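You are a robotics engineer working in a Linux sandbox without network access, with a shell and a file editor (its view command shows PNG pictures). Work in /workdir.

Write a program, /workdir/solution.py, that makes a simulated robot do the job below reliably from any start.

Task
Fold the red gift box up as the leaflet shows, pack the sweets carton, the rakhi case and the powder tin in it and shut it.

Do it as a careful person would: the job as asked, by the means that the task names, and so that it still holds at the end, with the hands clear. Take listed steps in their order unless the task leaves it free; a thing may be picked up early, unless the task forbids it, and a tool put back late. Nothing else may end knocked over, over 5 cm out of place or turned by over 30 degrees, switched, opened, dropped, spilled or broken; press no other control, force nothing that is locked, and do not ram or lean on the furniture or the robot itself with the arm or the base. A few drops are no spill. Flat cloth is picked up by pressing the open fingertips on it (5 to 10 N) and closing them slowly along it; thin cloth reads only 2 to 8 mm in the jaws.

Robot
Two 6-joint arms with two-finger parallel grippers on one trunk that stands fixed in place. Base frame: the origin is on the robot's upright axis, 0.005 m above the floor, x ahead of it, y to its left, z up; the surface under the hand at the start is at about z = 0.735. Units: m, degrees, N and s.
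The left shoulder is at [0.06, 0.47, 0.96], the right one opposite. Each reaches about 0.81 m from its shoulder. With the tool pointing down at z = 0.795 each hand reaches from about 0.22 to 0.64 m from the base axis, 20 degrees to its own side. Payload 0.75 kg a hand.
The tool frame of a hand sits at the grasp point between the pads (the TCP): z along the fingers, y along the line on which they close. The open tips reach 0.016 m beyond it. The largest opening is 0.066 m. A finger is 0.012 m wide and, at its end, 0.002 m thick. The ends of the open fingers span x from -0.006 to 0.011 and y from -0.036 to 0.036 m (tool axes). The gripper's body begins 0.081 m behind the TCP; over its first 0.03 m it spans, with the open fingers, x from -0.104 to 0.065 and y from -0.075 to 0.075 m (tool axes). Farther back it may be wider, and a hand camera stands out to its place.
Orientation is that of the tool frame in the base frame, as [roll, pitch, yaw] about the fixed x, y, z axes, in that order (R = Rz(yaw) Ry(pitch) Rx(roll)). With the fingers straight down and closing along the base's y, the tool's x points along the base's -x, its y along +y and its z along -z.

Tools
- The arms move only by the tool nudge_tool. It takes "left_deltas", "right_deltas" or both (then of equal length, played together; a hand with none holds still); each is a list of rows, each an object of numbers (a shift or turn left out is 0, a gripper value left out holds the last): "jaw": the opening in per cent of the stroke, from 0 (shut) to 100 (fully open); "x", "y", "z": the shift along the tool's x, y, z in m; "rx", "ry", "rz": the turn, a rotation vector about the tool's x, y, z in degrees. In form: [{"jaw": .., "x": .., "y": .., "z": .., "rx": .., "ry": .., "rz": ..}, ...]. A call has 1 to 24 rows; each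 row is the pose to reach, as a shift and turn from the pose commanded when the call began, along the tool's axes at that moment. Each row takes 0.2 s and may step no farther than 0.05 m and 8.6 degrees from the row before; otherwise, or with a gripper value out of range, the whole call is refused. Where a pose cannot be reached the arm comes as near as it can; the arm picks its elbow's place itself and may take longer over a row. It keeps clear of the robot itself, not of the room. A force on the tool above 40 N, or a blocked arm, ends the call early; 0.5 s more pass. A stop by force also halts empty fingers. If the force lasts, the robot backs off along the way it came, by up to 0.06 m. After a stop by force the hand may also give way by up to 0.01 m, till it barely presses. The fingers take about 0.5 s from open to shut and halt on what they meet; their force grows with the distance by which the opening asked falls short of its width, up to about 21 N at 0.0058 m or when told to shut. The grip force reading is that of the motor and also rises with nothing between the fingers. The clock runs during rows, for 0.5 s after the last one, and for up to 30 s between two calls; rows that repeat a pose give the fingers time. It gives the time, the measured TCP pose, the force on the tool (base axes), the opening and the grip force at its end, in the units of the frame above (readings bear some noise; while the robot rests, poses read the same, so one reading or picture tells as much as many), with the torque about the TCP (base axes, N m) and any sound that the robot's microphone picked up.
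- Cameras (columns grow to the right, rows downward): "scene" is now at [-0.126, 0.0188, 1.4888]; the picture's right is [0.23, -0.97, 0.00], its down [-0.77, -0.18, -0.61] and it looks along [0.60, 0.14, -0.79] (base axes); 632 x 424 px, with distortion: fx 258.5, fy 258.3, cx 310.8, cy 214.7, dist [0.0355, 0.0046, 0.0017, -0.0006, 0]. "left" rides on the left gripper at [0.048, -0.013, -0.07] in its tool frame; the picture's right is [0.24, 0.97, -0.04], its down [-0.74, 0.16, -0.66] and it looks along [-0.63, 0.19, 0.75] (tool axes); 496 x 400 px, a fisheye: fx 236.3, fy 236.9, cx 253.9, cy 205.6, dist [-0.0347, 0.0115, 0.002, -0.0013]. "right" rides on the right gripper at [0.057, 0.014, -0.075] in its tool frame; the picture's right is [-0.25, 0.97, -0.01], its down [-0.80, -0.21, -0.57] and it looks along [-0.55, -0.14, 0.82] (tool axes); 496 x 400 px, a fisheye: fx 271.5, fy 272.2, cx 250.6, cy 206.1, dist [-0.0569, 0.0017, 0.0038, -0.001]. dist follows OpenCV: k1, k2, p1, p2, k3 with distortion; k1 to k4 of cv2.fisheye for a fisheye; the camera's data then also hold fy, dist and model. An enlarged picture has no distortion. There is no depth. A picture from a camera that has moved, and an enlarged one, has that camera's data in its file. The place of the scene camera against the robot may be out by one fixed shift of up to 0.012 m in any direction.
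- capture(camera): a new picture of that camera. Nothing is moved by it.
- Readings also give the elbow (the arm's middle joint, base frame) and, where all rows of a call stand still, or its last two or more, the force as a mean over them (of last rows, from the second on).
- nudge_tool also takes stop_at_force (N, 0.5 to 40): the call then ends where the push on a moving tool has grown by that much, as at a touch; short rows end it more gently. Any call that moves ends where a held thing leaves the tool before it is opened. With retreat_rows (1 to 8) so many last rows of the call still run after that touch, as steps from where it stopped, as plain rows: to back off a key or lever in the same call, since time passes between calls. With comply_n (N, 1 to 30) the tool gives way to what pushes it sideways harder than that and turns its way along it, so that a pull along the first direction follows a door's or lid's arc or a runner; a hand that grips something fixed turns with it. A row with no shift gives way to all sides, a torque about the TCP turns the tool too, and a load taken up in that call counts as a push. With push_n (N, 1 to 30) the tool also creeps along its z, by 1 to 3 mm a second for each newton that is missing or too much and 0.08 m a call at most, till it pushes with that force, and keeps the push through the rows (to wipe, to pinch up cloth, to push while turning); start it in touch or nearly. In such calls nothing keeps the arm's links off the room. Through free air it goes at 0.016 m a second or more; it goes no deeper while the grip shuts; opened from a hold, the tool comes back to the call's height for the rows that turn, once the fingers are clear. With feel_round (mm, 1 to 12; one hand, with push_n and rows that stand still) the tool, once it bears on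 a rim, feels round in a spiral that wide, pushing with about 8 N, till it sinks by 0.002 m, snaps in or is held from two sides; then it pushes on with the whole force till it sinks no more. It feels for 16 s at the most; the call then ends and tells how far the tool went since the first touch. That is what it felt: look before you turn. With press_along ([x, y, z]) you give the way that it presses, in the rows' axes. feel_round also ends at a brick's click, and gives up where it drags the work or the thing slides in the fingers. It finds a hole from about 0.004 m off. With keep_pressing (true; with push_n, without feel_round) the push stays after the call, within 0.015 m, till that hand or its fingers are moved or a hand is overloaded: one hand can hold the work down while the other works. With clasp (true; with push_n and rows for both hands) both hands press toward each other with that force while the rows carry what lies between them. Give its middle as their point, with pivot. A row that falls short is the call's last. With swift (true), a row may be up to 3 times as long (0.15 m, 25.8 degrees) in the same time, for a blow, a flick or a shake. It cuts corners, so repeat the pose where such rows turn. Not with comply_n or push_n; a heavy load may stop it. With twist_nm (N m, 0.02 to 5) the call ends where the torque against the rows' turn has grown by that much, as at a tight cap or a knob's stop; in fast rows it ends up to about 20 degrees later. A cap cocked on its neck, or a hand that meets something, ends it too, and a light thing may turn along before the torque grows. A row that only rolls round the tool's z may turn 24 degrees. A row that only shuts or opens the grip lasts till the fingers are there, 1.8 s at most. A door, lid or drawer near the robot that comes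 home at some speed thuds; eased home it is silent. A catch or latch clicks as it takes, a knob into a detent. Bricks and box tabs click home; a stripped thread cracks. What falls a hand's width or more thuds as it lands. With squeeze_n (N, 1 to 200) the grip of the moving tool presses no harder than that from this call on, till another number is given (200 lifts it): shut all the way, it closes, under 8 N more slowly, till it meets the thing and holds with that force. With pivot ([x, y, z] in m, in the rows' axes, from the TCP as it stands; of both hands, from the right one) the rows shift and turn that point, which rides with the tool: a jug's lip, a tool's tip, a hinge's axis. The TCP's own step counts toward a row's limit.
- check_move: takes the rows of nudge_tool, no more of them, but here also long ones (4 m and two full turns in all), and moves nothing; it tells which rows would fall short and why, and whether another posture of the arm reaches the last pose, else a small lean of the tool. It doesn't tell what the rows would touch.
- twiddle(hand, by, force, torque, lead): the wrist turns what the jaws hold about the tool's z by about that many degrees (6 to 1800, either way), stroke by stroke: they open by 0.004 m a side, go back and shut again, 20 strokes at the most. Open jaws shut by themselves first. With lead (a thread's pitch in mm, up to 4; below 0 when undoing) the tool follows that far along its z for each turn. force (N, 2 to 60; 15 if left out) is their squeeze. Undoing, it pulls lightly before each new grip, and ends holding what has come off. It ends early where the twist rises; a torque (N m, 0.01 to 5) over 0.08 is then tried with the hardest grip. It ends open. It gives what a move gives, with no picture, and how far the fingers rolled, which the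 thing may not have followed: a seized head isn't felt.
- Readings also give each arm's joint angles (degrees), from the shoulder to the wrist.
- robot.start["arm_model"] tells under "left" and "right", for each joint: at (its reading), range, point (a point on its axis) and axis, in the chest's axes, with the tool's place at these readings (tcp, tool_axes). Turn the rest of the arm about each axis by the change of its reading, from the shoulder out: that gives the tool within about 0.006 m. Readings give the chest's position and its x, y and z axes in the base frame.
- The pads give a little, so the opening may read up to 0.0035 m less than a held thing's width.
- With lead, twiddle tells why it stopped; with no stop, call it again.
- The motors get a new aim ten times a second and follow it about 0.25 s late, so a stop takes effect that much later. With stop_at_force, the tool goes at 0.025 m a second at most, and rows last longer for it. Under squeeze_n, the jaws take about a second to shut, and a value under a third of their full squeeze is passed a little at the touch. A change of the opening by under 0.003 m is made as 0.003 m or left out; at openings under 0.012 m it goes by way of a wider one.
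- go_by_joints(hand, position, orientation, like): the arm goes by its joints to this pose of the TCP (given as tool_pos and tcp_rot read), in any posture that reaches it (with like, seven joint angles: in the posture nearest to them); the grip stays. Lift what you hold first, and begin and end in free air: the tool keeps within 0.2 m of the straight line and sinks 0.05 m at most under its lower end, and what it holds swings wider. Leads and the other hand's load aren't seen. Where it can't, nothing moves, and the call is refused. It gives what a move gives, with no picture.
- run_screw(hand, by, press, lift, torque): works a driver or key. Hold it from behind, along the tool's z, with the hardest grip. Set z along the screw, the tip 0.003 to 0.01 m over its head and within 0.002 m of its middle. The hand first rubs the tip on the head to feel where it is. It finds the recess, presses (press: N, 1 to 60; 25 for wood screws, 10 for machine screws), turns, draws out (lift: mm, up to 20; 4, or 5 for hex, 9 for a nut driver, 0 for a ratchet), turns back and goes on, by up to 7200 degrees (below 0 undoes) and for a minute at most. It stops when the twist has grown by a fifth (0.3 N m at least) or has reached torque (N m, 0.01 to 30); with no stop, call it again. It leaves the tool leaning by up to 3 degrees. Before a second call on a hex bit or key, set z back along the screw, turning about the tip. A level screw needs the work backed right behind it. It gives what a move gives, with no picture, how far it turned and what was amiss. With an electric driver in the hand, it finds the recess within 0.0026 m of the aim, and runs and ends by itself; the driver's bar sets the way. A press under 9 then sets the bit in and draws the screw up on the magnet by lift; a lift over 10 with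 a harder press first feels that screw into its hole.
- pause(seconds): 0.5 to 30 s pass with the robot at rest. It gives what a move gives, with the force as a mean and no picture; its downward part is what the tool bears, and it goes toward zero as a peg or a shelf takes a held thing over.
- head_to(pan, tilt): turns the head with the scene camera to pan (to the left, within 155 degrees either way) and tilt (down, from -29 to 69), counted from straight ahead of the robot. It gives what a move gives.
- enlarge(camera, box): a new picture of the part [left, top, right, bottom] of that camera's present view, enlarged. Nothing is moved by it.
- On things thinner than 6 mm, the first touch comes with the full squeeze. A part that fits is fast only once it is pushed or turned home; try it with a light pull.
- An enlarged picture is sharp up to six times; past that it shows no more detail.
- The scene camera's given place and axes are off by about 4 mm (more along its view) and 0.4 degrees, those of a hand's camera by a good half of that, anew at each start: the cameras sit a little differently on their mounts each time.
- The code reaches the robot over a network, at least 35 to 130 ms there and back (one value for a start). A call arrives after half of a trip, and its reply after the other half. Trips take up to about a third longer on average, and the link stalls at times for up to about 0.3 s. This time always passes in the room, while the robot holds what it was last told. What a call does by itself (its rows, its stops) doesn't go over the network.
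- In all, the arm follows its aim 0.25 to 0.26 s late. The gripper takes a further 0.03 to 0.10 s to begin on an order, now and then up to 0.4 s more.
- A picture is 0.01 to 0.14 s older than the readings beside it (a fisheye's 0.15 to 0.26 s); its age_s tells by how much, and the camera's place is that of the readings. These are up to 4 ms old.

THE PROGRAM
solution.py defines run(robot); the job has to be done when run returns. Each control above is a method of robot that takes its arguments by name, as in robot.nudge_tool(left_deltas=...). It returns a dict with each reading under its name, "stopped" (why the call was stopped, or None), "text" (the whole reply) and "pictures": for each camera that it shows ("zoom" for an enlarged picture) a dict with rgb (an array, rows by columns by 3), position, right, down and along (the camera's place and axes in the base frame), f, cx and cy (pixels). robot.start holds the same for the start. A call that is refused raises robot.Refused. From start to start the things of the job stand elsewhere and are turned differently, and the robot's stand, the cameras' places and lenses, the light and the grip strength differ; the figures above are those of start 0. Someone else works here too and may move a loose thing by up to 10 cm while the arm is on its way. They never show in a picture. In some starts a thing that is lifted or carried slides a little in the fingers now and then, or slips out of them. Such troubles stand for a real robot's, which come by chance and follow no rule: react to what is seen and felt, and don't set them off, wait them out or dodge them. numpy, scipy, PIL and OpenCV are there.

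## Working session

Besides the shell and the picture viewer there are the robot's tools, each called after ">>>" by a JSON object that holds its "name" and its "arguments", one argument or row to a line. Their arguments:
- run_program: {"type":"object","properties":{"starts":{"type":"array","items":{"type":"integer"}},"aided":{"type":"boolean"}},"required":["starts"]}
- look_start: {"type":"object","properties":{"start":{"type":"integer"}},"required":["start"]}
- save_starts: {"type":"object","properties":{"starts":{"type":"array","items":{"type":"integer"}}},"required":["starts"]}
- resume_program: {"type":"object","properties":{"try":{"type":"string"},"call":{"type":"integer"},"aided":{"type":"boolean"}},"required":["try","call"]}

Start 0 reads:
time_s: 0.0
left_tool_pos: [0.3307, 0.1234, 1.0004]
left_tcp_rot: [179.2, -0.5, 179.9]
left_force: [0.4, 1.0, -0.1]
left_moment: [0.01, 0.02, 0.03]
left_grip_width: 0.0661
left_grasp_force: 0.0
left_joint angles: [52.0, 17.0, 0.0, 78.7, 0.0, 85.3, 51.9]
left_elbow: [0.1491, 0.356, 1.2299]
right_tool_pos: [0.4092, -0.2314, 1.0189]
right_tcp_rot: [-179.5, -0.7, -179.8]
right_force: [0.0, 0.2, -0.3]
right_moment: [0.01, -0.02, -0.03]
right_grip_width: 0.0661
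right_grasp_force: 0.0
right_joint angles: [34.4, 13.2, 0.0, 80.5, 0.0, 87.1, 34.1]
right_elbow: [0.1639, -0.3991, 1.238]
chest position: [0.0002, -0.0001, 0.96]
chest axes: [[1.0, 0.0, 0.0], [0.0, 1.0, 0.0], [0.0, 0.0, 1.0]]
head pan, tilt: [13.1, 52.2]
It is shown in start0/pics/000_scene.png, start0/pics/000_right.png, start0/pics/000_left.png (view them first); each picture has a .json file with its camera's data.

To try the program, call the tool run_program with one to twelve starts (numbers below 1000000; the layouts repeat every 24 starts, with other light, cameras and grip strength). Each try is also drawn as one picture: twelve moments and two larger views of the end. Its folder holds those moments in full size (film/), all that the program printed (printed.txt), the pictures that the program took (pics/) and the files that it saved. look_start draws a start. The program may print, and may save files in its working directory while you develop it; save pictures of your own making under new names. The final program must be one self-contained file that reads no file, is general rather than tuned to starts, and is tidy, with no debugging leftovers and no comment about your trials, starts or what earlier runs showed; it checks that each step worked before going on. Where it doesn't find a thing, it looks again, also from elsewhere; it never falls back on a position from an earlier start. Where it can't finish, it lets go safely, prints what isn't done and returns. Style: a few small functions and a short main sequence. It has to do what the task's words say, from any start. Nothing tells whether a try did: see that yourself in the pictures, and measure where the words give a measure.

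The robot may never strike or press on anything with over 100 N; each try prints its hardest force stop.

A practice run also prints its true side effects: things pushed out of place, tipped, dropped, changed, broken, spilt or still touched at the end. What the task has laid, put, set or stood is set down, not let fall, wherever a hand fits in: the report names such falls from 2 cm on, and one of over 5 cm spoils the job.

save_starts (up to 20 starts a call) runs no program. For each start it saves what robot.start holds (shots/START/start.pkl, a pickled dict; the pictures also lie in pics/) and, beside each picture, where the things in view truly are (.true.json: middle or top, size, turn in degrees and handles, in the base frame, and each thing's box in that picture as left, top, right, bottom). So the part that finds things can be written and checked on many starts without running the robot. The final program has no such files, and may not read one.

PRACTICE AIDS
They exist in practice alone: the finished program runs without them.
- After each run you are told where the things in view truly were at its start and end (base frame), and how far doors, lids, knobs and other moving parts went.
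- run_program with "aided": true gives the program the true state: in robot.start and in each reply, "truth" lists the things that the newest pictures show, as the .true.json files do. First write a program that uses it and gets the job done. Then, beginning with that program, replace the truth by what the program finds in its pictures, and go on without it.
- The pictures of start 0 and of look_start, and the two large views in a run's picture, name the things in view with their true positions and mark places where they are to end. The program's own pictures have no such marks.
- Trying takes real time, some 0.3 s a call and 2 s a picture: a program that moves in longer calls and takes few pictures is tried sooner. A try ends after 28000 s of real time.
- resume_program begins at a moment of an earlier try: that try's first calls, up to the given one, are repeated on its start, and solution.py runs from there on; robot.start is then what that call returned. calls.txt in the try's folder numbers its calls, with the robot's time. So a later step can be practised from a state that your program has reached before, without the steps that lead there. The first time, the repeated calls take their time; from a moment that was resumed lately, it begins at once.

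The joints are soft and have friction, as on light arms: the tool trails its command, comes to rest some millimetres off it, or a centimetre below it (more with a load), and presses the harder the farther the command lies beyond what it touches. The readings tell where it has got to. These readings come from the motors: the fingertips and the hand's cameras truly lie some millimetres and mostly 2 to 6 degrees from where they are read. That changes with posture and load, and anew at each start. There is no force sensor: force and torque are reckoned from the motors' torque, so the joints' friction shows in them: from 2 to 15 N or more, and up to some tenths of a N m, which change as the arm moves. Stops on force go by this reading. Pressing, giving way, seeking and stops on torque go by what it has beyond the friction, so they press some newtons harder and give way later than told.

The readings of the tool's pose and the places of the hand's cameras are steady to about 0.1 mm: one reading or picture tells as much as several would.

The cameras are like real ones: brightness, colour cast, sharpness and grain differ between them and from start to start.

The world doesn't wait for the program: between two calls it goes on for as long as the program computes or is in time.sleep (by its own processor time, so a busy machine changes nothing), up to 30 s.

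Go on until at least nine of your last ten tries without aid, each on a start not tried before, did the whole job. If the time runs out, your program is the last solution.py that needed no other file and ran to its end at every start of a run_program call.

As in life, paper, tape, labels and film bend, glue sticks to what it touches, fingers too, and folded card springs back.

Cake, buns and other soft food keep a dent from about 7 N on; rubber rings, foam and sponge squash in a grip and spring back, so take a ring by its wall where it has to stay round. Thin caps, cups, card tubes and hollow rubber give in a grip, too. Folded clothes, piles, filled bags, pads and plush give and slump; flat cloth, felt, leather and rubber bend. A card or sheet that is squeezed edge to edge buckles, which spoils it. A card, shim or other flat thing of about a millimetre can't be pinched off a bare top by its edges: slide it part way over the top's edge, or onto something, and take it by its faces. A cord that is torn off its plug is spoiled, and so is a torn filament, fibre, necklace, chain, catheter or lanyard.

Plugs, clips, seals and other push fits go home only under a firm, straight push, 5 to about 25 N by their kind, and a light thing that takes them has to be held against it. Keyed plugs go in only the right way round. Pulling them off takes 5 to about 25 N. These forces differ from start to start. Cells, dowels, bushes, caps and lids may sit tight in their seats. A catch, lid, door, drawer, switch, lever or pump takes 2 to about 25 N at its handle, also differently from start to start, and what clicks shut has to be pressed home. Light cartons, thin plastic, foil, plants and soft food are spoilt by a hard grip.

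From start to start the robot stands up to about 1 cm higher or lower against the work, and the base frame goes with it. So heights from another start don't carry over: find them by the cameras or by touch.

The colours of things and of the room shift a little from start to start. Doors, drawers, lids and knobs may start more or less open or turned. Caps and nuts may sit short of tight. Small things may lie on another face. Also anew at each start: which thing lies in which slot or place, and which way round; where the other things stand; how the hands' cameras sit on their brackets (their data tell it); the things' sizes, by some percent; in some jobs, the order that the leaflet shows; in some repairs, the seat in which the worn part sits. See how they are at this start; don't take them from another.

```bash
cd /workdir; ls -laR . | head -50; cat start0/pics/*.json; nproc; free -g; python3 -c "import cv2,scipy,numpy;print(cv2.__version__,scipy.__version__,numpy.__version__)"
```

```text
.:
total 16
drwxr-xr-x  4 agent agent 4096 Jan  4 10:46 .
drwxr-xr-x 22 root  root  4096 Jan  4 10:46 ..
drwxr-xr-x  2 agent agent 4096 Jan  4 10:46 pics
drwxr-xr-x  3 agent agent 4096 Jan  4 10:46 start0

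./pics:
total 8
drwxr-xr-x 2 agent agent 4096 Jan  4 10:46 .
drwxr-xr-x 4 agent agent 4096 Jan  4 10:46 ..

./start0:
total 12
drwxr-xr-x 3 agent agent 4096 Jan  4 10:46 .
drwxr-xr-x 4 agent agent 4096 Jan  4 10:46 ..
drwxr-xr-x 2 agent agent 4096 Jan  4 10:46 pics

./start0/pics:
total 944
drwxr-xr-x 2 agent agent   4096 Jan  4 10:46 .
drwxr-xr-x 3 agent agent   4096 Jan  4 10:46 ..
-rw-r--r-- 1 agent agent    273 Jan  1  1970 000_left.json
-rw-r--r-- 1 agent agent 279176 Jan  1  1970 000_left.png
-rw-r--r-- 1 agent agent    277 Jan  1  1970 000_right.json
-rw-r--r-- 1 agent agent 275595 Jan  1  1970 000_right.png
-rw-r--r-- 1 agent agent    276 Jan  1  1970 000_scene.json
-rw-r--r-- 1 agent agent 384742 Jan  1  1970 000_scene.png
{"position": [0.2828, 0.1104, 1.0715], "right": [-0.2395, 0.9691, 0.058], "down": [0.7429, 0.1446, 0.6536], "along": [0.6251, 0.1997, -0.7546], "f": 236.3, "cx": 253.9, "cy": 205.6, "fy": 236.9, "dist": [-0.0347, 0.0115, 0.002, -0.0013], "model": "fisheye", "age_s": 0.192}{"position": [0.3533, -0.2167, 1.0933], "right": [0.2505, 0.9681, -0.0021], "down": [0.8026, -0.2064, 0.5598], "along": [0.5415, -0.1419, -0.8287], "f": 271.5, "cx": 250.6, "cy": 206.1, "fy": 272.2, "dist": [-0.0569, 0.0017, 0.0038, -0.001], "model": "fisheye", "age_s": 0.208}{"position": [-0.126, 0.0188, 1.4888], "right": [0.2259, -0.9741, 0.0], "down": [-0.7694, -0.1784, -0.6134], "along": [0.5975, 0.1386, -0.7898], "f": 258.5, "cx": 310.8, "cy": 214.7, "fy": 258.3, "dist": [0.0355, 0.0046, 0.0017, -0.0006, 0], "model": "radial", "age_s": 0.019}2
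               total        used        free      shared  buff/cache   available
Mem:               3           0           3           0           0           3
Swap:              0           0           0
4.12.0 1.16.1 2.3.5
```

View /workdir/start0/pics/000_scene.png

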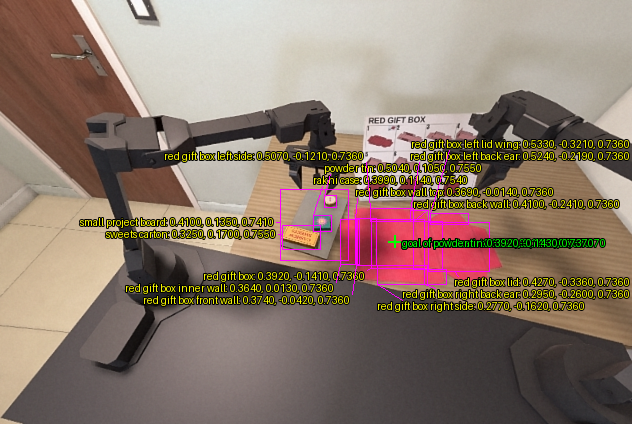

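View /workdir/start0/pics/000_right.png

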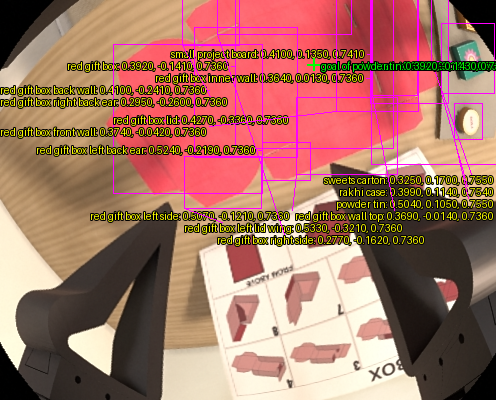

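View /workdir/start0/pics/000_left.png

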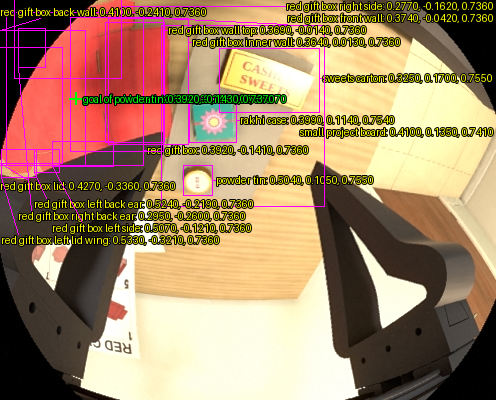

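>>> {"name": "save_starts", "arguments": {
  "starts": [0,1,2,3,4,5,6,7,8,9,10,11]
}}

```text
shots/0: start.pkl, pics/000_scene.true.json, pics/000_right.true.json, pics/000_left.true.json
shots/1: start.pkl, pics/000_scene.true.json, pics/000_right.true.json, pics/000_left.true.json
shots/2: start.pkl, pics/000_scene.true.json, pics/000_right.true.json, pics/000_left.true.json
shots/3: start.pkl, pics/000_scene.true.json, pics/000_right.true.json, pics/000_left.true.json
shots/4: start.pkl, pics/000_scene.true.json, pics/000_right.true.json, pics/000_left.true.json
shots/5: start.pkl, pics/000_scene.true.json, pics/000_right.true.json, pics/000_left.true.json
shots/6: start.pkl, pics/000_scene.true.json, pics/000_right.true.json, pics/000_left.true.json
shots/7: start.pkl, pics/000_scene.true.json, pics/000_right.true.json, pics/000_left.true.json
shots/8: start.pkl, pics/000_scene.true.json, pics/000_right.true.json, pics/000_left.true.json
shots/9: start.pkl, pics/000_scene.true.json, pics/000_right.true.json, pics/000_left.true.json
shots/10: start.pkl, pics/000_scene.true.json, pics/000_right.true.json, pics/000_left.true.json
shots/11: start.pkl, pics/000_scene.true.json, pics/000_right.true.json, pics/000_left.true.json
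```

```bash
cd /workdir; ls -R shots | head -30; cat shots/0/pics/*scene.true.json; python3 -c "
import pickle
s=pickle.load(open('shots/0/start.pkl','rb'))
for k,v in s.items():
    if k!='pictures': print(k,v)
for k,v in s['pictures'].items(): print(k,{a:(b if a!='rgb' else b.shape) for a,b in v.items()})
"
```

```text
shots:
0
1
10
11
2
3
4
5
6
7
8
9

shots/0:
pics
start.pkl

shots/0/pics:
000_left.json
000_left.png
000_left.true.json
000_right.json
000_right.png
000_right.true.json
000_scene.json
000_scene.png
000_scene.true.json

shots/1:
{"time_s": 0.0, "things": [{"name": "red gift box", "centre": [0.392, -0.141, 0.736], "size": [0.182, 0.149, 0.002], "yaw": -170.0, "tilt": 0, "foot_top_z": [0.735, 0.737], "box": [371, 219, 424, 268]}, {"name": "sweets carton", "centre": [0.325, 0.17, 0.755], "size": [0.114, 0.054, 0.02], "yaw": 86.0, "tilt": 1, "foot_top_z": [0.744, 0.766], "box": [282, 225, 320, 249]}, {"name": "red gift box inside", "top": [0.392, -0.143, 0.737], "size": [0.156, 0.116], "yaw": -170.0}, {"name": "rakhi case", "centre": [0.399, 0.114, 0.754], "size": [0.056, 0.056, 0.017], "yaw": 105.0, "tilt": 1, "foot_top_z": [0.745, 0.764], "box": [313, 215, 331, 231]}, {"name": "powder tin", "centre": [0.504, 0.105, 0.755], "size": [0.046, 0.046, 0.018], "yaw": 9.0, "tilt": 1, "foot_top_z": [0.745, 0.764], "box": [324, 195, 336, 207]}, {"name": "small project board", "centre": [0.41, 0.135, 0.741], "size": [0.162, 0.267, 0.01], "yaw": 84.0, "tilt": 1, "foot_top_z": [0.735, 0.746], "box": [280, 189, 348, 260]}, {"name": "red gift box back wall", "centre": [0.41, -0.241, 0.736], "moves": "turns", "axis": [-0.98, -0.18, 0.0], "pivot": [0.405, -0.215, 0.736], "now": 0.0, "shut_open": [90.0, 0.0], "box": [413, 221, 442, 269]}, {"name": "red gift box inner wall",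 "centre": [0.364, 0.013, 0.736], "handles": [[0.361, 0.031, 0.736]], "moves": "turns", "axis": [0.98, 0.18, 0.0], "pivot": [0.369, -0.012, 0.736], "now": -0.0, "shut_open": [90.0, 0.0], "box": [340, 219, 357, 264]}, {"name": "red gift box lid", "centre": [0.427, -0.336, 0.736], "moves": "turns", "axis": [-0.98, -0.18, 0.0], "pivot": [0.414, -0.266, 0.736], "now": -0.0, "shut_open": [90.0, 0.0], "box": [428, 222, 489, 271]}, {"name": "red gift box wall top", "centre": [0.369, -0.014, 0.736], "moves": "turns", "axis": [0.98, 0.18, 0.0], "pivot": [0.37, -0.017, 0.736], "now": -0.1, "shut_open": [90.0, 0.0], "box": [355, 219, 359, 264]}, {"name": "red gift box left back ear", "centre": [0.524, -0.219, 0.736], "handles": [[0.518, -0.242, 0.736]], "moves": "turns", "axis": [-0.98, -0.18, 0.0], "pivot": [0.52, -0.192, 0.736], "now": 0.0, "shut_open": [90.0, 0.0], "box": [410, 210, 428, 221]}, {"name": "red gift box right back ear", "centre": [0.295, -0.26, 0.736], "handles": [[0.302, -0.281, 0.736]], "moves": "turns", "axis": [-0.98, -0.18, 0.0], "pivot": [0.289, -0.233, 0.736], "now": 0.0, "shut_open": [90.0, 0.0], "box": [424, 269, 446, 284]}, {"name": "red gift box front wall", "centre": [0.374, -0.042, 0.736], "moves": "turns", "axis": [0.98, 0.18, 0.0], "pivot": [0.379, -0.068, 0.736], "now": 0.0, "shut_open": [90.0, 0.0], "box": [356, 218, 376, 265]}, {"name": "red gift box left side", "centre": [0.507, -0.121, 0.736], "moves": "turns", "axis": [0.18, -0.98, 0.0], "pivot": [0.481, -0.125, 0.736], "now": 0.1, "shut_open": [90.0, 0.0], "box": [370, 208, 413, 221]}, {"name": "red gift box left lid wing", "centre": [0.533, -0.321, 0.736], "handles": [[0.552, -0.33, 0.736]], "moves": "turns", "axis": [0.18, -0.98, 0.0], "pivot": [0.513, -0.321, 0.736], "now": 0.0, "shut_open":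 [90.0, 0.0], "box": [430, 213, 468, 224]}, {"name": "red gift box right side", "centre": [0.277, -0.162, 0.736], "moves": "turns", "axis": [-0.18, 0.98, 0.0], "pivot": [0.302, -0.157, 0.736], "now": -0.0, "shut_open": [90.0, 0.0], "box": [377, 265, 427, 284]}]}stopped None
text time_s: 0.0
left_tool_pos: [0.3307, 0.1234, 1.0004]
left_tcp_rot: [179.2, -0.5, 179.9]
left_force: [0.4, 1.0, -0.1]
left_moment: [0.01, 0.02, 0.03]
left_grip_width: 0.0661
left_grasp_force: 0.0
left_joint angles: [52.0, 17.0, 0.0, 78.7, 0.0, 85.3, 51.9]
left_elbow: [0.1491, 0.356, 1.2299]
right_tool_pos: [0.4092, -0.2314, 1.0189]
right_tcp_rot: [-179.5, -0.7, -179.8]
right_force: [0.0, 0.2, -0.3]
right_moment: [0.01, -0.02, -0.03]
right_grip_width: 0.0661
right_grasp_force: 0.0
right_joint angles: [34.4, 13.2, 0.0, 80.5, 0.0, 87.1, 34.1]
right_elbow: [0.1639, -0.3991, 1.238]
chest position: [0.0002, -0.0001, 0.96]
chest axes: [[1.0, 0.0, 0.0], [0.0, 1.0, 0.0], [0.0, 0.0, 1.0]]
head pan, tilt: [13.1, 52.2]
time_s 0.0
left_tool_pos [0.3307, 0.1234, 1.0004]
left_tcp_rot [179.2, -0.5, 179.9]
left_force [0.4, 1.0, -0.1]
left_moment [0.01, 0.02, 0.03]
left_grip_width 0.0661
left_grasp_force 0.0
left_joint angles [52.0, 17.0, 0.0, 78.7, 0.0, 85.3, 51.9]
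left_elbow [0.1491, 0.356, 1.2299]
right_tool_pos [0.4092, -0.2314, 1.0189]
right_tcp_rot [-179.5, -0.7, -179.8]
right_force [0.0, 0.2, -0.3]
right_moment [0.01, -0.02, -0.03]
right_grip_width 0.0661
right_grasp_force 0.0
right_joint angles [34.4, 13.2, 0.0, 80.5, 0.0, 87.1, 34.1]
right_elbow [0.1639, -0.3991, 1.238]
chest position [0.0002, -0.0001, 0.96]
chest axes [[1.0, 0.0, 0.0], [0.0, 1.0, 0.0], [0.0, 0.0, 1.0]]
head pan, tilt [13.1, 52.2]
arm_model {'left': {'at': [52.02, 16.96, 0.0, 78.65, -0.03, 85.32, 51.87], 'range': [[-175.0, 175.0], [-104.0, 70.0], [0.0, 0.0], [2.0, 178.0], [-175.0, 175.0], [-105.0, 126.0], [-175.0, 175.0]], 'point': [[0.06, 0.47, -0.048], [0.06, 0.47, 0.0], [0.06, 0.47, 0.0], [0.1489, 0.3561, 0.2696], [0.2714, 0.1992, 0.25], [0.3326, 0.1208, 0.2402], [0.3316, 0.1222, 0.1355]], 'axis': [[0.0, 0.0, -1.0], [0.7882, 0.6154, 0.0], [0.0, 0.0, 0.0], [0.7882, 0.6154, 0.0], [-0.6124, 0.7845, 0.0978], [0.7883, 0.6153, 0.0005], [0.0097, -0.0132, 0.9999]], 'slides': [False, False, False, False, False, False, False], 'tcp': [0.3308, 0.1234, 0.0405], 'tool_axes': [[-1.0, 0.0018, 0.0089], [0.002, 0.9999, 0.0132], [-0.0089, 0.0132, -0.9999]]}, 'right': {'at': [34.37, 13.21, 0.0, 80.54, -0.02, 87.12, 34.1], 'range': [[-175.0, 175.0], [-104.0, 70.0], [0.0, 0.0], [2.0, 178.0], [-175.0, 175.0], [-105.0, 126.0], [-175.0, 175.0]], 'point': [[0.06, -0.47, -0.0481], [0.06, -0.47, 0.0], [0.06, -0.47, 0.0], [0.1644, -0.3986, 0.2785], [0.3292, -0.2859, 0.2654], [0.4115, -0.2296, 0.2588], [0.4102, -0.2305, 0.1541]], 'axis': [[0.0, 0.0, 1.0], [-0.5645, 0.8254, 0.0], [0.0, 0.0, 0.0], [-0.5645, 0.8254, 0.0], [0.8237, 0.5633, -0.0654], [-0.5645, 0.8254, -0.0003], [-0.0124, -0.0088, -0.9999]], 'slides': [False, False, False, False, False, False, False], 'tcp': [0.4091, -0.2314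, 0.0591], 'tool_axes': [[-0.9999, -0.0038, 0.0116], [-0.0039, 1.0, -0.0088], [-0.0116, -0.0088, -0.9999]]}}
scene {'position': array([-0.126 ,  0.0188,  1.4888]), 'right': array([ 0.2259, -0.9741,  0.    ]), 'down': array([-0.7694, -0.1784, -0.6134]), 'along': array([ 0.5975,  0.1386, -0.7898]), 'f': 258.5, 'cx': 310.8, 'cy': 214.7, 'fy': 258.3, 'dist': array([ 0.0355,  0.0046,  0.0017, -0.0006,  0.    ]), 'model': 'radial', 'age_s': 0.019, 'rgb': (424, 632, 3)}
right {'position': array([ 0.3533, -0.2167,  1.0933]), 'right': array([ 0.2505,  0.9681, -0.0021]), 'down': array([ 0.8026, -0.2064,  0.5598]), 'along': array([ 0.5415, -0.1419, -0.8287]), 'f': 271.5, 'cx': 250.6, 'cy': 206.1, 'fy': 272.2, 'dist': array([-0.0569,  0.0017,  0.0038, -0.001 ]), 'model': 'fisheye', 'age_s': 0.208, 'rgb': (400, 496, 3)}
left {'position': array([0.2828, 0.1104, 1.0715]), 'right': array([-0.2395,  0.9691,  0.058 ]), 'down': array([0.7429, 0.1446, 0.6536]), 'along': array([ 0.6251,  0.1997, -0.7546]), 'f': 236.3, 'cx': 253.9, 'cy': 205.6, 'fy': 236.9, 'dist': array([-0.0347,  0.0115,  0.002 , -0.0013]), 'model': 'fisheye', 'age_s': 0.192, 'rgb': (400, 496, 3)}
```

```bash
cd /workdir; mkdir -p tmp; cat > tmp/mont.py <<'E'
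import sys,cv2,numpy as np
def mont(files,out,cols=3,scale=1.0,crop=None):
    ims=[]
    for f in files:
        im=cv2.imread(f) if isinstance(f,str) else f
        if crop: im=im[crop[1]:crop[3],crop[0]:crop[2]]
        im=cv2.resize(im,None,fx=scale,fy=scale,interpolation=cv2.INTER_CUBIC if scale>1 else cv2.INTER_AREA)
        if isinstance(f,str): cv2.putText(im,f[-28:],(2,12),0,0.4,(0,255,255),1)
        ims.append(im)
    h=max(i.shape[0] for i in ims);w=max(i.shape[1] for i in ims)
    rows=(len(ims)+cols-1)//cols
    M=np.zeros((rows*h,cols*w,3),np.uint8)
    for k,im in enumerate(ims):
        M[k//cols*h:k//cols*h+im.shape[0],k%cols*w:k%cols*w+im.shape[1]]=im
    cv2.imwrite(out,M)
if __name__=='__main__':
    mont(sys.argv[4:],sys.argv[1],int(sys.argv[2]),float(sys.argv[3]))
E
python3 -c "
import sys;sys.path.insert(0,'tmp')
from mont import *
mont(['shots/%d/pics/000_scene.png'%i for i in range(12)],'tmp/m.png',3,1.0)
import json
for i in range(12):
    t=json.load(open('shots/%d/pics/000_scene.true.json'%i))
    print(i)
    for th in t['things']:
        if 'size' in th: print('  ',th['name'],th.get('centre',th.get('top')),th['size'],th['yaw'],th.get('foot_top_z'))
"
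cat > solution.py <<'E'
from PIL import Image
def run(robot):
    r=robot.enlarge(camera='scene',box=[355,105,495,200])
    r=robot.enlarge(camera='right',box=[190,140,440,400])
    r=robot.enlarge(camera='scene',box=[330,180,520,300])
    r=robot.go_by_joints(hand='right',position=[0.25,-0.55,1.05],orientation=[180,0,180])
    print(r['text'])
    r=robot.enlarge(camera='scene',box=[355,105,495,200])
    r=robot.enlarge(camera='scene',box=[360,110,430,160])
    r=robot.enlarge(camera='scene',box=[420,110,490,160])
    r=robot.enlarge(camera='scene',box=[360,145,430,195])
    r=robot.enlarge(camera='scene',box=[420,145,490,195])
    r=robot.enlarge(camera='scene',box=[330,180,520,300])
    print({k:(v if k!='rgb' else v.shape) for k,v in r['pictures']['zoom'].items()})
    print(r['truth'])
    print(r['text'])
E
```

```text
0
   red gift box [0.392, -0.141, 0.736] [0.182, 0.149, 0.002] -170.0 [0.735, 0.737]
   sweets carton [0.325, 0.17, 0.755] [0.114, 0.054, 0.02] 86.0 [0.744, 0.766]
   red gift box inside [0.392, -0.143, 0.737] [0.156, 0.116] -170.0 None
   rakhi case [0.399, 0.114, 0.754] [0.056, 0.056, 0.017] 105.0 [0.745, 0.764]
   powder tin [0.504, 0.105, 0.755] [0.046, 0.046, 0.018] 9.0 [0.745, 0.764]
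   small project board [0.41, 0.135, 0.741] [0.162, 0.267, 0.01] 84.0 [0.735, 0.746]
1
   red gift box [0.356, -0.074, 0.744] [0.182, 0.149, 0.002] 150.0 [0.743, 0.745]
   sweets carton [0.368, 0.365, 0.762] [0.109, 0.051, 0.021] -173.0 [0.752, 0.773]
   red gift box inside [0.355, -0.075, 0.745] [0.156, 0.116] 150.0 None
   rakhi case [0.362, 0.275, 0.76] [0.053, 0.053, 0.017] -155.0 [0.752, 0.769]
   powder tin [0.373, 0.184, 0.761] [0.047, 0.047, 0.018] 105.0 [0.752, 0.77]
   small project board [0.366, 0.289, 0.747] [0.142, 0.276, 0.009] 6.0 [0.743, 0.752]
2
   red gift box [0.39, -0.144, 0.749] [0.182, 0.149, 0.002] 159.0 [0.748, 0.75]
   sweets carton [0.426, 0.279, 0.768] [0.11, 0.052, 0.022] 176.0 [0.757, 0.779]
   red gift box inside [0.39, -0.146, 0.75] [0.156, 0.116] 159.0 None
   rakhi case [0.433, 0.182, 0.766] [0.056, 0.056, 0.018] 115.0 [0.757, 0.775]
   powder tin [0.46, 0.099, 0.766] [0.048, 0.048, 0.018] 164.0 [0.757, 0.775]
   small project board [0.445, 0.197, 0.753] [0.156, 0.271, 0.009] 24.0 [0.748, 0.757]
3
   red gift box [0.373, -0.228, 0.75] [0.182, 0.149, 0.002] -167.0 [0.749, 0.751]
   sweets carton [0.387, 0.113, 0.767] [0.114, 0.054, 0.019] -72.0 [0.758, 0.777]
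   red gift box inside [0.373, -0.229, 0.751] [0.156, 0.116] -167.0 None
   rakhi case [0.481, 0.135, 0.767] [0.057, 0.057, 0.018] 13.0 [0.758, 0.776]
   powder tin [0.561, 0.141, 0.768] [0.047, 0.047, 0.02] 9.0 [0.758, 0.778]
   small project board [0.485, 0.121, 0.753] [0.141, 0.279, 0.009] 96.0 [0.749, 0.758]
4
   red gift box [0.362, -0.17, 0.747] [0.182, 0.149, 0.002] -176.0 [0.746, 0.748]
   sweets carton [0.493, 0.121, 0.764] [0.113, 0.053, 0.02] -141.0 [0.755, 0.774]
   red gift box inside [0.362, -0.172, 0.748] [0.156, 0.116] -176.0 None
   rakhi case [0.394, 0.128, 0.764] [0.057, 0.057, 0.019] 72.0 [0.755, 0.774]
   powder tin [0.327, 0.168, 0.764] [0.048, 0.048, 0.019] 132.0 [0.755, 0.774]
   small project board [0.399, 0.146, 0.75] [0.151, 0.301, 0.008] -105.0 [0.746, 0.755]
5
   red gift box [0.456, -0.101, 0.742] [0.182, 0.149, 0.002] -160.0 [0.741, 0.743]
   sweets carton [0.316, 0.284, 0.759] [0.107, 0.051, 0.019] 86.0 [0.75, 0.769]
   red gift box inside [0.457, -0.102, 0.743] [0.156, 0.116] -160.0 None
   rakhi case [0.424, 0.262, 0.758] [0.056, 0.056, 0.017] 84.0 [0.75, 0.767]
   powder tin [0.492, 0.232, 0.759] [0.048, 0.048, 0.018] 166.0 [0.75, 0.768]
   small project board [0.418, 0.271, 0.745] [0.141, 0.279, 0.008] 81.0 [0.741, 0.75]
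6
   red gift box [0.384, -0.212, 0.733] [0.182, 0.149, 0.002] 138.0 [0.732, 0.734]
   sweets carton [0.593, 0.073, 0.751] [0.117, 0.055, 0.018] 70.0 [0.741, 0.76]
   red gift box inside [0.383, -0.212, 0.734] [0.156, 0.116] 138.0 None
   rakhi case [0.523, 0.11, 0.751] [0.057, 0.057, 0.019] -126.0 [0.741, 0.761]
   powder tin [0.441, 0.155, 0.751] [0.047, 0.047, 0.019] -73.0 [0.741, 0.76]
   small project board [0.512, 0.127, 0.737] [0.143, 0.278, 0.009] -116.0 [0.732, 0.741]
7
   red gift box [0.375, -0.298, 0.74] [0.182, 0.149, 0.002] -165.0 [0.739, 0.741]
   sweets carton [0.41, 0.031, 0.757] [0.104, 0.049, 0.019] -66.0 [0.748, 0.767]
   red gift box inside [0.375, -0.299, 0.741] [0.156, 0.116] -165.0 None
   rakhi case [0.503, -0.005, 0.757] [0.052, 0.052, 0.018] 169.0 [0.748, 0.766]
   powder tin [0.579, -0.024, 0.758] [0.047, 0.047, 0.02] 164.0 [0.748, 0.768]
8
   red gift box [0.395, -0.198, 0.748] [0.182, 0.149, 0.002] 165.0 [0.747, 0.749]
   sweets carton [0.522, 0.153, 0.766] [0.105, 0.05, 0.02] 173.0 [0.756, 0.776]
   red gift box inside [0.394, -0.199, 0.749] [0.156, 0.116] 165.0 None
   rakhi case [0.484, 0.073, 0.766] [0.058, 0.058, 0.017] 62.0 [0.757, 0.775]
   powder tin [0.455, 0.012, 0.767] [0.046, 0.046, 0.019] 75.0 [0.757, 0.777]
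   small project board [0.491, 0.072, 0.753] [0.148, 0.274, 0.009] -25.0 [0.747, 0.758]
9
   red gift box [0.404, -0.358, 0.746] [0.182, 0.149, 0.002] 167.0 [0.745, 0.747]
   sweets carton [0.528, 0.078, 0.764] [0.102, 0.048, 0.019] 127.0 [0.755, 0.773]
   red gift box inside [0.404, -0.359, 0.747] [0.156, 0.116] 167.0 None
   rakhi case [0.475, 0.009, 0.763] [0.059, 0.059, 0.017] -14.0 [0.755, 0.772]
   powder tin [0.44, -0.053, 0.764] [0.05, 0.05, 0.02] -19.0 [0.755, 0.774]
   small project board [0.48, 0.007, 0.75] [0.154, 0.271, 0.01] -25.0 [0.745, 0.755]
10
   red gift box [0.421, -0.148, 0.747] [0.182, 0.149, 0.002] 169.0 [0.746, 0.748]
   sweets carton [0.375, 0.169, 0.766] [0.109, 0.051, 0.02] 19.0 [0.756, 0.776]
   red gift box inside [0.421, -0.149, 0.748] [0.156, 0.116] 169.0 None
   rakhi case [0.344, 0.253, 0.765] [0.056, 0.056, 0.019] -124.0 [0.756, 0.775]
   powder tin [0.402, 0.34, 0.766] [0.045, 0.045, 0.021] 52.0 [0.756, 0.776]
   small project board [0.372, 0.255, 0.751] [0.154, 0.279, 0.009] 173.0 [0.746, 0.756]
11
   red gift box [0.451, -0.262, 0.744] [0.182, 0.149, 0.002] 173.0 [0.743, 0.745]
   sweets carton [0.429, 0.033, 0.763] [0.113, 0.054, 0.021] 103.0 [0.752, 0.773]
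   red gift box inside [0.451, -0.263, 0.745] [0.156, 0.116] 173.0 None
   rakhi case [0.51, 0.068, 0.761] [0.056, 0.056, 0.017] -8.0 [0.752, 0.769]
   powder tin [0.581, 0.034, 0.762] [0.044, 0.044, 0.019] 107.0 [0.752, 0.771]
   small project board [0.518, 0.046, 0.748] [0.146, 0.261, 0.009] 102.0 [0.743, 0.752]
```

View /workdir/tmp/m.png

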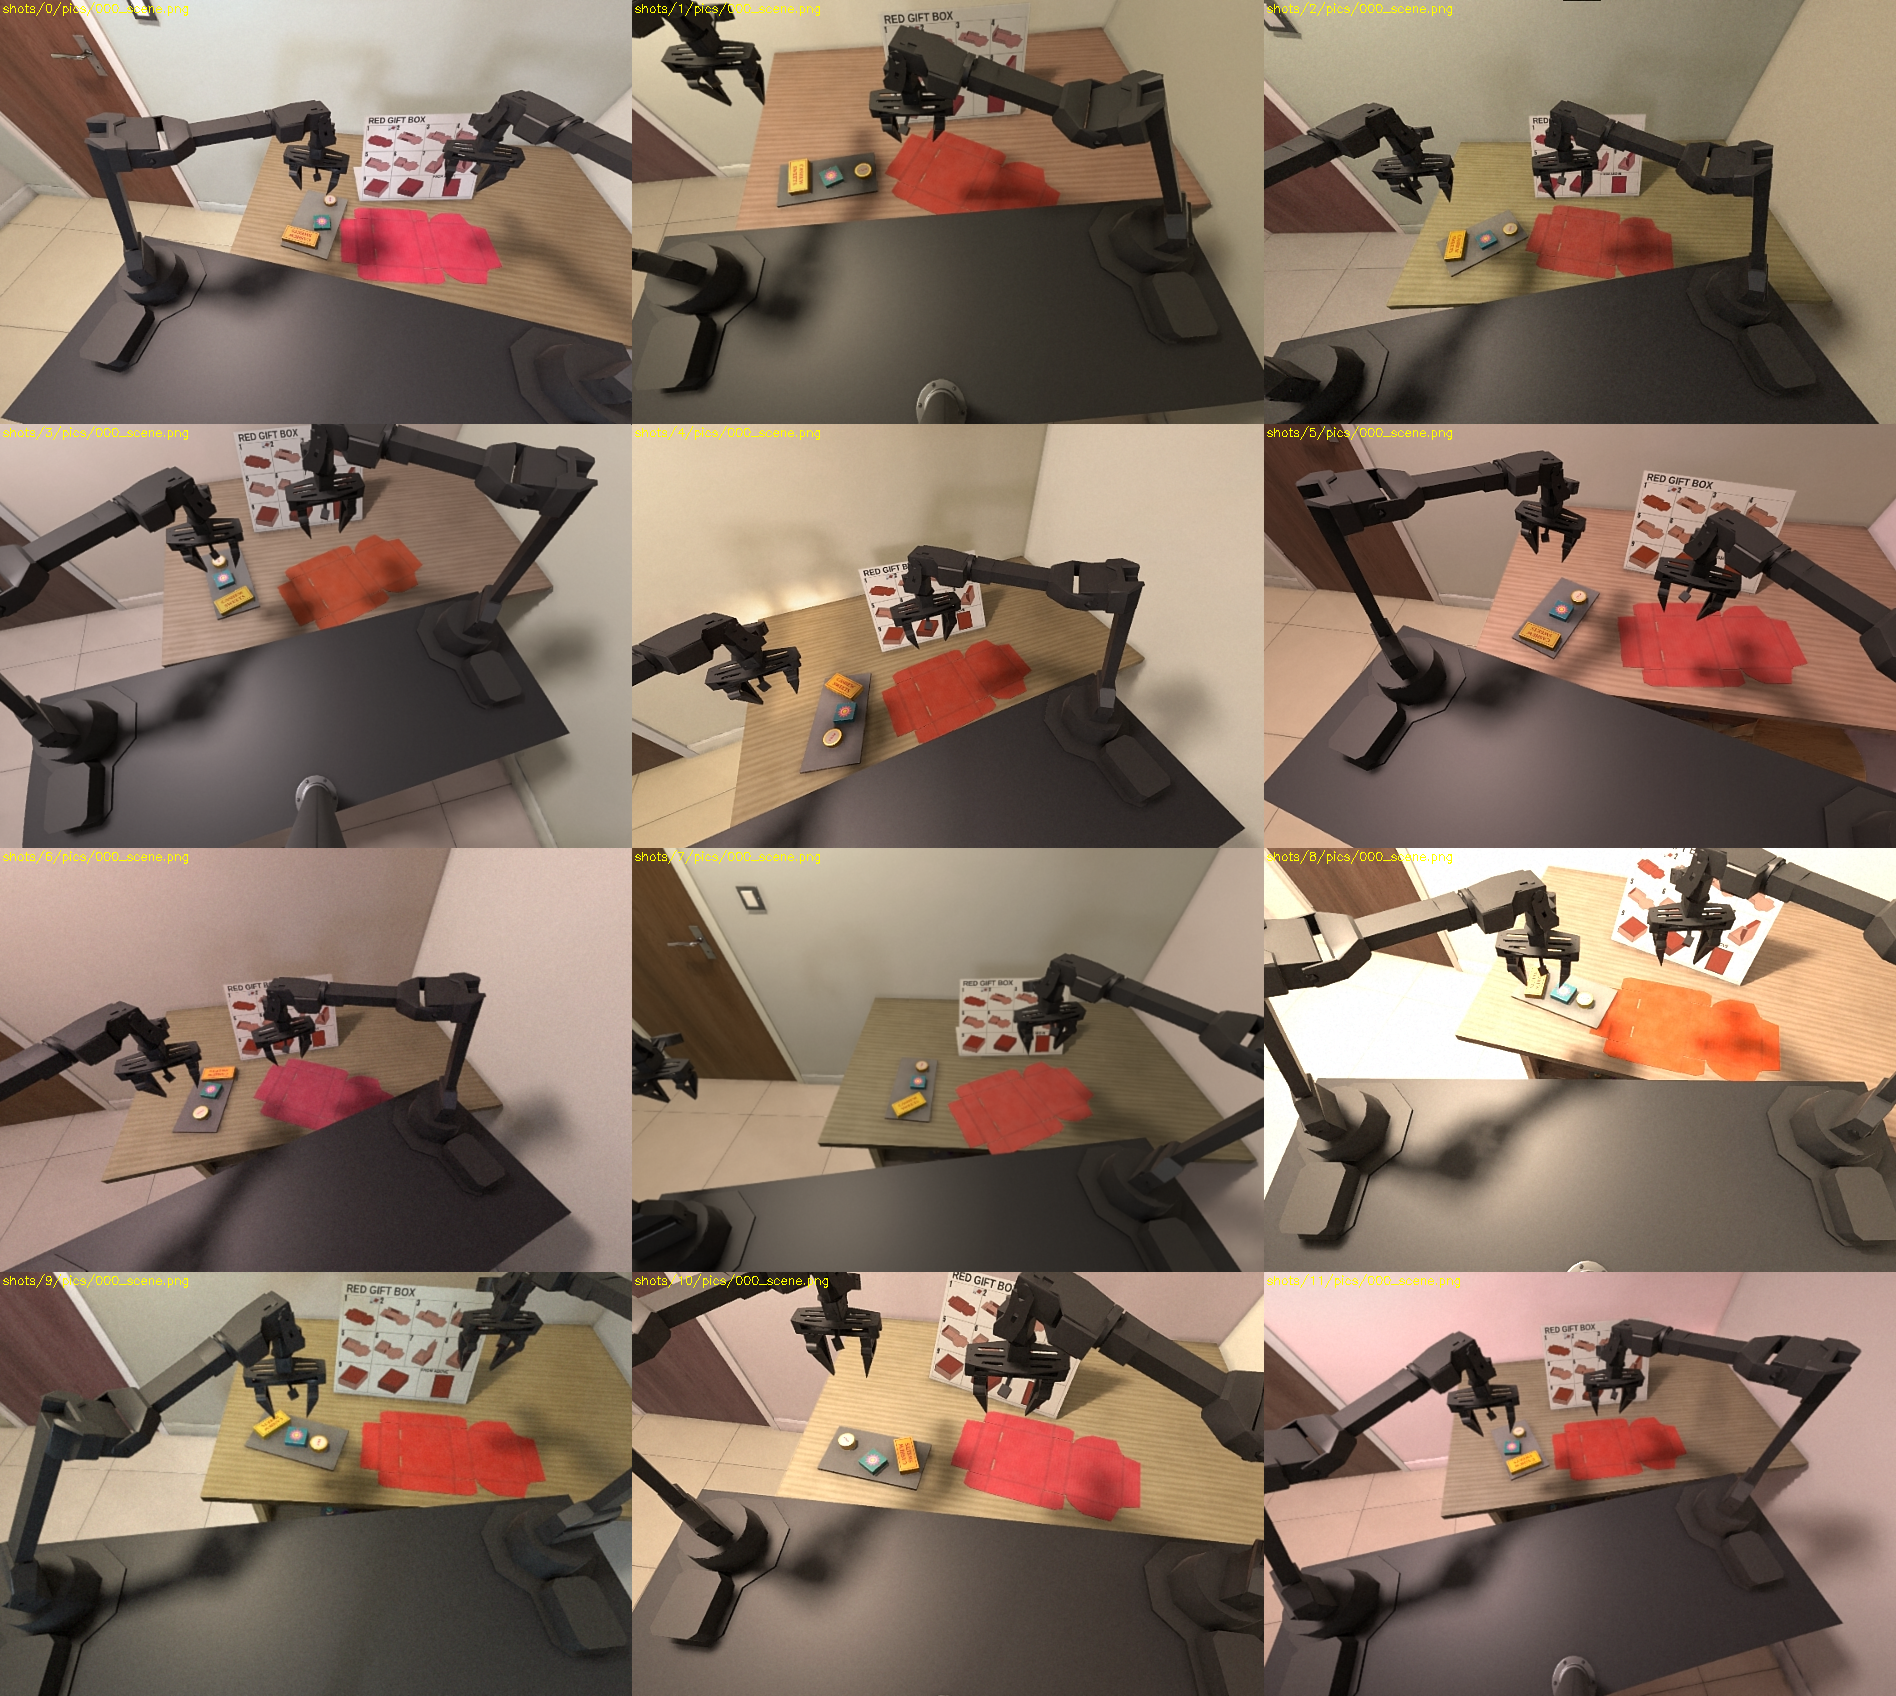

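>>> {"name": "run_program", "arguments": {
  "starts": [0],
  "aided": true
}}

```text
start 0: the program ran to its end; ended at 3 s after 10 calls; force stops 0; side effects: none; picture: runs/002_start0/film.png
truly, at the start (base frame, m): red gift box middle [0.392, -0.141, 0.736], turned -170.0 degrees; sweets carton middle [0.325, 0.17, 0.755], turned 86.0 degrees; red gift box inside top [0.392, -0.143, 0.737], turned -170.0 degrees; rakhi case middle [0.399, 0.114, 0.754], turned 105.0 degrees; powder tin middle [0.504, 0.105, 0.755], turned 9.0 degrees; small project board middle [0.41, 0.135, 0.741], turned 84.0 degrees; red gift box back wall middle [0.41, -0.241, 0.736], turned to 0.0 degrees (shut 90.0, open 0.0); red gift box inner wall middle [0.364, 0.013, 0.736], turned to -0.0 degrees (shut 90.0, open 0.0); red gift box lid middle [0.427, -0.336, 0.736], turned to -0.0 degrees (shut 90.0, open 0.0); red gift box wall top middle [0.369, -0.014, 0.736], turned to -0.1 degrees (shut 90.0, open 0.0); red gift box left back ear middle [0.524, -0.219, 0.736], turned to 0.0 degrees (shut 90.0, open 0.0); red gift box right back ear middle [0.295, -0.26, 0.736], turned to 0.0 degrees (shut 90.0, open 0.0); red gift box front wall middle [0.374, -0.042, 0.736], turned to 0.0 degrees (shut 90.0, open 0.0); red gift box left side middle [0.507, -0.121, 0.736], turned to 0.1 degrees (shut 90.0, open 0.0); red gift box left lid wing middle [0.533, -0.321, 0.736], turned to 0.0 degrees (shut 90.0, open 0.0); red gift box right side middle [0.277, -0.162, 0.736], turned to -0.0 degrees (shut 90.0, open 0.0)
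truly, at the end (base frame, m): red gift box middle [0.392, -0.141, 0.736], turned -170.0 degrees; sweets carton middle [0.325, 0.17, 0.755], turned 86.0 degrees; red gift box inside top [0.392, -0.143, 0.737], turned -170.0 degrees; rakhi case middle [0.399, 0.114, 0.754], turned 105.0 degrees; powder tin middle [0.504, 0.105, 0.755], turned 9.0 degrees; small project board middle [0.41, 0.135, 0.741], turned 84.0 degrees; red gift box inner wall middle [0.364, 0.013, 0.736], turned to -0.0 degrees (shut 90.0, open 0.0); red gift box wall top middle [0.369, -0.014, 0.736], turned to -0.1 degrees (shut 90.0, open 0.0); red gift box front wall middle [0.374, -0.042, 0.736], turned to 0.0 degrees (shut 90.0, open 0.0); red gift box right front ear middle [0.259, -0.062, 0.736], turned to -0.0 degrees (shut 90.0, open 0.0); red gift box left front ear middle [0.489, -0.021, 0.736], turned to 0.0 degrees (shut 90.0, open 0.0); red gift box right lid wing middle [0.321, -0.359, 0.736], turned to 0.0 degrees (shut 90.0, open 0.0); red gift box lid flap middle [0.443, -0.427, 0.736], turned to -0.0 degrees (shut 90.0, open 0.0); red gift box right side middle [0.277, -0.162, 0.736], turned to -0.0 degrees (shut 90.0, open 0.0); red gift box left side middle [0.507, -0.121, 0.736], turned to 0.1 degrees (shut 90.0, open 0.0); red gift box lid middle [0.427, -0.336, 0.736], turned to -0.0 degrees (shut 90.0, open 0.0)
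truly, parts that move: red gift box back wall turns from 90 (shut) to 0 (open) degrees: 0 at the start, 0 to 0 on the way, 0 at the end; red gift box inner wall turns from 90 (shut) to 0 (open) degrees: -0 at the start, -0 to -0 on the way, -0 at the end; red gift box lid turns from 90 (shut) to 0 (open) degrees: -0 at the start, -0 to -0 on the way, -0 at the end; red gift box wall top turns from 90 (shut) to 0 (open) degrees: -0.1 at the start, -0.1 to -0.1 on the way, -0.1 at the end; red gift box left back ear turns from 90 (shut) to 0 (open) degrees: 0 at the start, 0 to 0 on the way, 0 at the end; red gift box right back ear turns from 90 (shut) to 0 (open) degrees: 0 at the start, 0 to 0 on the way, 0 at the end; red gift box front wall turns from 90 (shut) to 0 (open) degrees: 0 at the start, 0 to 0 on the way, 0 at the end; red gift box left side turns from 90 (shut) to 0 (open) degrees: 0.1 at the start, 0.1 to 0.1 on the way, 0.1 at the end
0.114, 0.754], 'size': [0.056, 0.056, 0.017], 'yaw': 105.0, 'tilt': 1, 'foot_top_z': [0.745, 0.764]}, {'name': 'powder tin', 'centre': [0.504, 0.105, 0.755], 'size': [0.046, 0.046, 0.018], 'yaw': 9.0, 'tilt': 1, 'foot_top_z': [0.745, 0.764]}, {'name': 'small project board', 'centre': [0.41, 0.135, 0.741], 'size': [0.162, 0.267, 0.01], 'yaw': 84.0, 'tilt': 1, 'foot_top_z': [0.735, 0.746]}, {'name': 'red gift box inner wall', 'centre': [0.364, 0.013, 0.736], 'handles': [[0.361, 0.031, 0.736]], 'moves': 'turns', 'axis': [0.98, 0.18, 0.0], 'pivot': [0.369, -0.012, 0.736], 'now': -0.0, 'shut_open': [90.0, 0.0]}, {'name': 'red gift box wall top', 'centre': [0.369, -0.014, 0.736], 'moves': 'turns', 'axis': [0.98, 0.18, 0.0], 'pivot': [0.37, -0.017, 0.736], 'now': -0.1, 'shut_open': [90.0, 0.0]}, {'name': 'red gift box front wall',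 'centre': [0.374, -0.042, 0.736], 'moves': 'turns', 'axis': [0.98, 0.18, 0.0], 'pivot': [0.379, -0.068, 0.736], 'now': 0.0, 'shut_open': [90.0, 0.0]}, {'name': 'red gift box right front ear', 'centre': [0.259, -0.062, 0.736], 'handles': [[0.259, -0.039, 0.736]], 'moves': 'turns', 'axis': [0.98, 0.18, 0.0], 'pivot': [0.264, -0.091, 0.736], 'now': -0.0, 'shut_open': [90.0, 0.0]}, {'name': 'red gift box left front ear', 'centre': [0.489, -0.021, 0.736], 'handles': [[0.474, 0.0, 0.736]], 'moves': 'turns', 'axis': [0.98, 0.18, 0.0], 'pivot': [0.495, -0.05, 0.736], 'now': 0.0, 'shut_open': [90.0, 0.0]}, {'name': 'red gift box right lid wing', 'centre': [0.321, -0.359, 0.736], 'handles': [[0.307, -0.374, 0.736]], 'moves': 'turns', 'axis': [-0.18, 0.98, 0.0], 'pivot': [0.341, -0.352, 0.736], 'now': 0.0, 'shut_open': [90.0, 0.0]}, {'name': 'red gift box lid flap', 'centre': [0.443, -0.427, 0.736], 'handles': [[0.446, -0.442, 0.736]], 'moves': 'turns', 'axis': [-0.98, -0.18, 0.0], 'pivot': [0.439, -0.406, 0.736], 'now': -0.0, 'shut_open': [90.0, 0.0]}, {'name': 'red gift box right side', 'centre': [0.277, -0.162, 0.736], 'moves': 'turns', 'axis': [-0.18, 0.98, 0.0], 'pivot': [0.302, -0.157, 0.736], 'now': -0.0, 'shut_open': [90.0, 0.0]}, {'name': 'red gift box left side', 'centre': [0.507, -0.121, 0.736], 'moves': 'turns', 'axis': [0.18, -0.98, 0.0], 'pivot': [0.481, -0.125, 0.736], 'now': 0.1, 'shut_open': [90.0, 0.0]}, {'name': 'red gift box lid', 'centre': [0.427, -0.336, 0.736], 'moves': 'turns', 'axis': [-0.98, -0.18, 0.0], 'pivot': [0.414, -0.266, 0.736], 'now': -0.0, 'shut_open': [90.0, 0.0]}]
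3.41 times; it has an f, cx and cy of its own
```

```bash
cd /workdir; ls -R runs/002_start0; cat runs/002_start0/calls.txt; head -c 1500 runs/002_start0/printed.txt; python3 -c "
from PIL import Image;import glob
for f in sorted(glob.glob('runs/002_start0/pics/*.png')): print(f,Image.open(f).size)"
```

```text
runs/002_start0:
calls.txt
film
film.png
pics
printed.txt
solution.py

runs/002_start0/film:
00_0s.png
01_0s.png
02_0s.png
03_0s.png
04_0s.png
05_0s.png
06_3s.png
07_3s.png
08_3s.png
09_3s.png
10_3s.png
11_3s.png

runs/002_start0/pics:
000_left.json
000_left.png
000_right.json
000_right.png
000_scene.json
000_scene.png
001_zoom.json
001_zoom.png
002_zoom.json
002_zoom.png
003_zoom.json
003_zoom.png
005_zoom.json
005_zoom.png
006_zoom.json
006_zoom.png
007_zoom.json
007_zoom.png
008_zoom.json
008_zoom.png
009_zoom.json
009_zoom.png
010_zoom.json
010_zoom.png
1 0.1 s enlarge
2 0.1 s enlarge
3 0.2 s enlarge
4 2.1 s go_by_joints
5 2.2 s enlarge
6 2.3 s enlarge
7 2.3 s enlarge
8 2.4 s enlarge
9 2.5 s enlarge
10 2.6 s enlarge
time_s: 2.1
left_tool_pos: [0.3307, 0.1234, 1.0004]
left_tcp_rot: [179.2, -0.5, 179.9]
left_force: [-1.5, 0.4, -1.2]
left_moment: [-0.11, 0.0, 0.02]
left_grip_width: 0.0661
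left_grasp_force: 0.2
left_joint angles: [52.0, 17.0, 0.0, 78.7, 0.0, 85.3, 51.9]
left_elbow: [0.1491, 0.356, 1.2299]
right_tool_pos: [0.2519, -0.5499, 1.0474]
right_tcp_rot: [179.8, -0.5, -179.9]
right_force: [5.5, -3.0, 1.5]
right_moment: [-0.09, -0.3, -0.01]
right_grip_width: 0.0661
right_grasp_force: 0.0
right_joint angles: [-22.5, -28.4, 0.0, 119.3, -0.1, 89.6, -22.7]
right_elbow: [-0.0231, -0.4358, 1.252]
chest position: [0.0002, -0.0001, 0.96]
chest axes: [[1.0, -0.0001, 0.0], [0.0001, 1.0, 0.0], [0.0, 0.0, 1.0]]
head pan, tilt: [13.1, 52.2]
{'position': array([-0.126 ,  0.0188,  1.4888]), 'right': array([ 0.2259, -0.9742,  0.    ]), 'down': array([-0.7694, -0.1784, -0.6134]), 'along': array([ 0.5975,  0.1386, -0.7898]), 'f': 881.0, 'cx': -65.2, 'cy': 125.0, 'age_s': 0.018, 'rgb': (421, 632, 3)}
[{'name': 'red gift box', 'centre': [0.392, -0.141, 0.736], 'size': [0.182, 0.149, 0.002], 'yaw': -170.0, 'tilt': 0, 'foot_top_z': [0.735, 0.737]}, {'name': 'sweets carton', 'centre': [0.325, 0.17, 0.755], 'size': [0.114, 0.054, 0.02], 'yaw': 86.0, 'tilt': 1, 'foot_top_z': [0.744, 0.766]}, {'name': 'red gift box inside', 'top': [0.392, -0.143, 0.737], 'size': [0.156, 0.116], 'yaw': -170.0}, {'name': 'rakhi case', 'centre': [0.399, 0.114, 0.754], 'size': [0.056, 0.056, 0.017], 'yaw': 105.0, 'tilt': 1, 'foot_truns/002_start0/pics/000_left.png (496, 400)
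runs/002_start0/pics/000_right.png (496, 400)
runs/002_start0/pics/000_scene.png (632, 424)
runs/002_start0/pics/001_zoom.png (632, 421)
runs/002_start0/pics/002_zoom.png (496, 496)
runs/002_start0/pics/003_zoom.png (632, 421)
runs/002_start0/pics/005_zoom.png (632, 421)
runs/002_start0/pics/006_zoom.png (632, 421)
runs/002_start0/pics/007_zoom.png (632, 421)
runs/002_start0/pics/008_zoom.png (632, 421)
runs/002_start0/pics/009_zoom.png (632, 421)
runs/002_start0/pics/010_zoom.png (632, 421)
```

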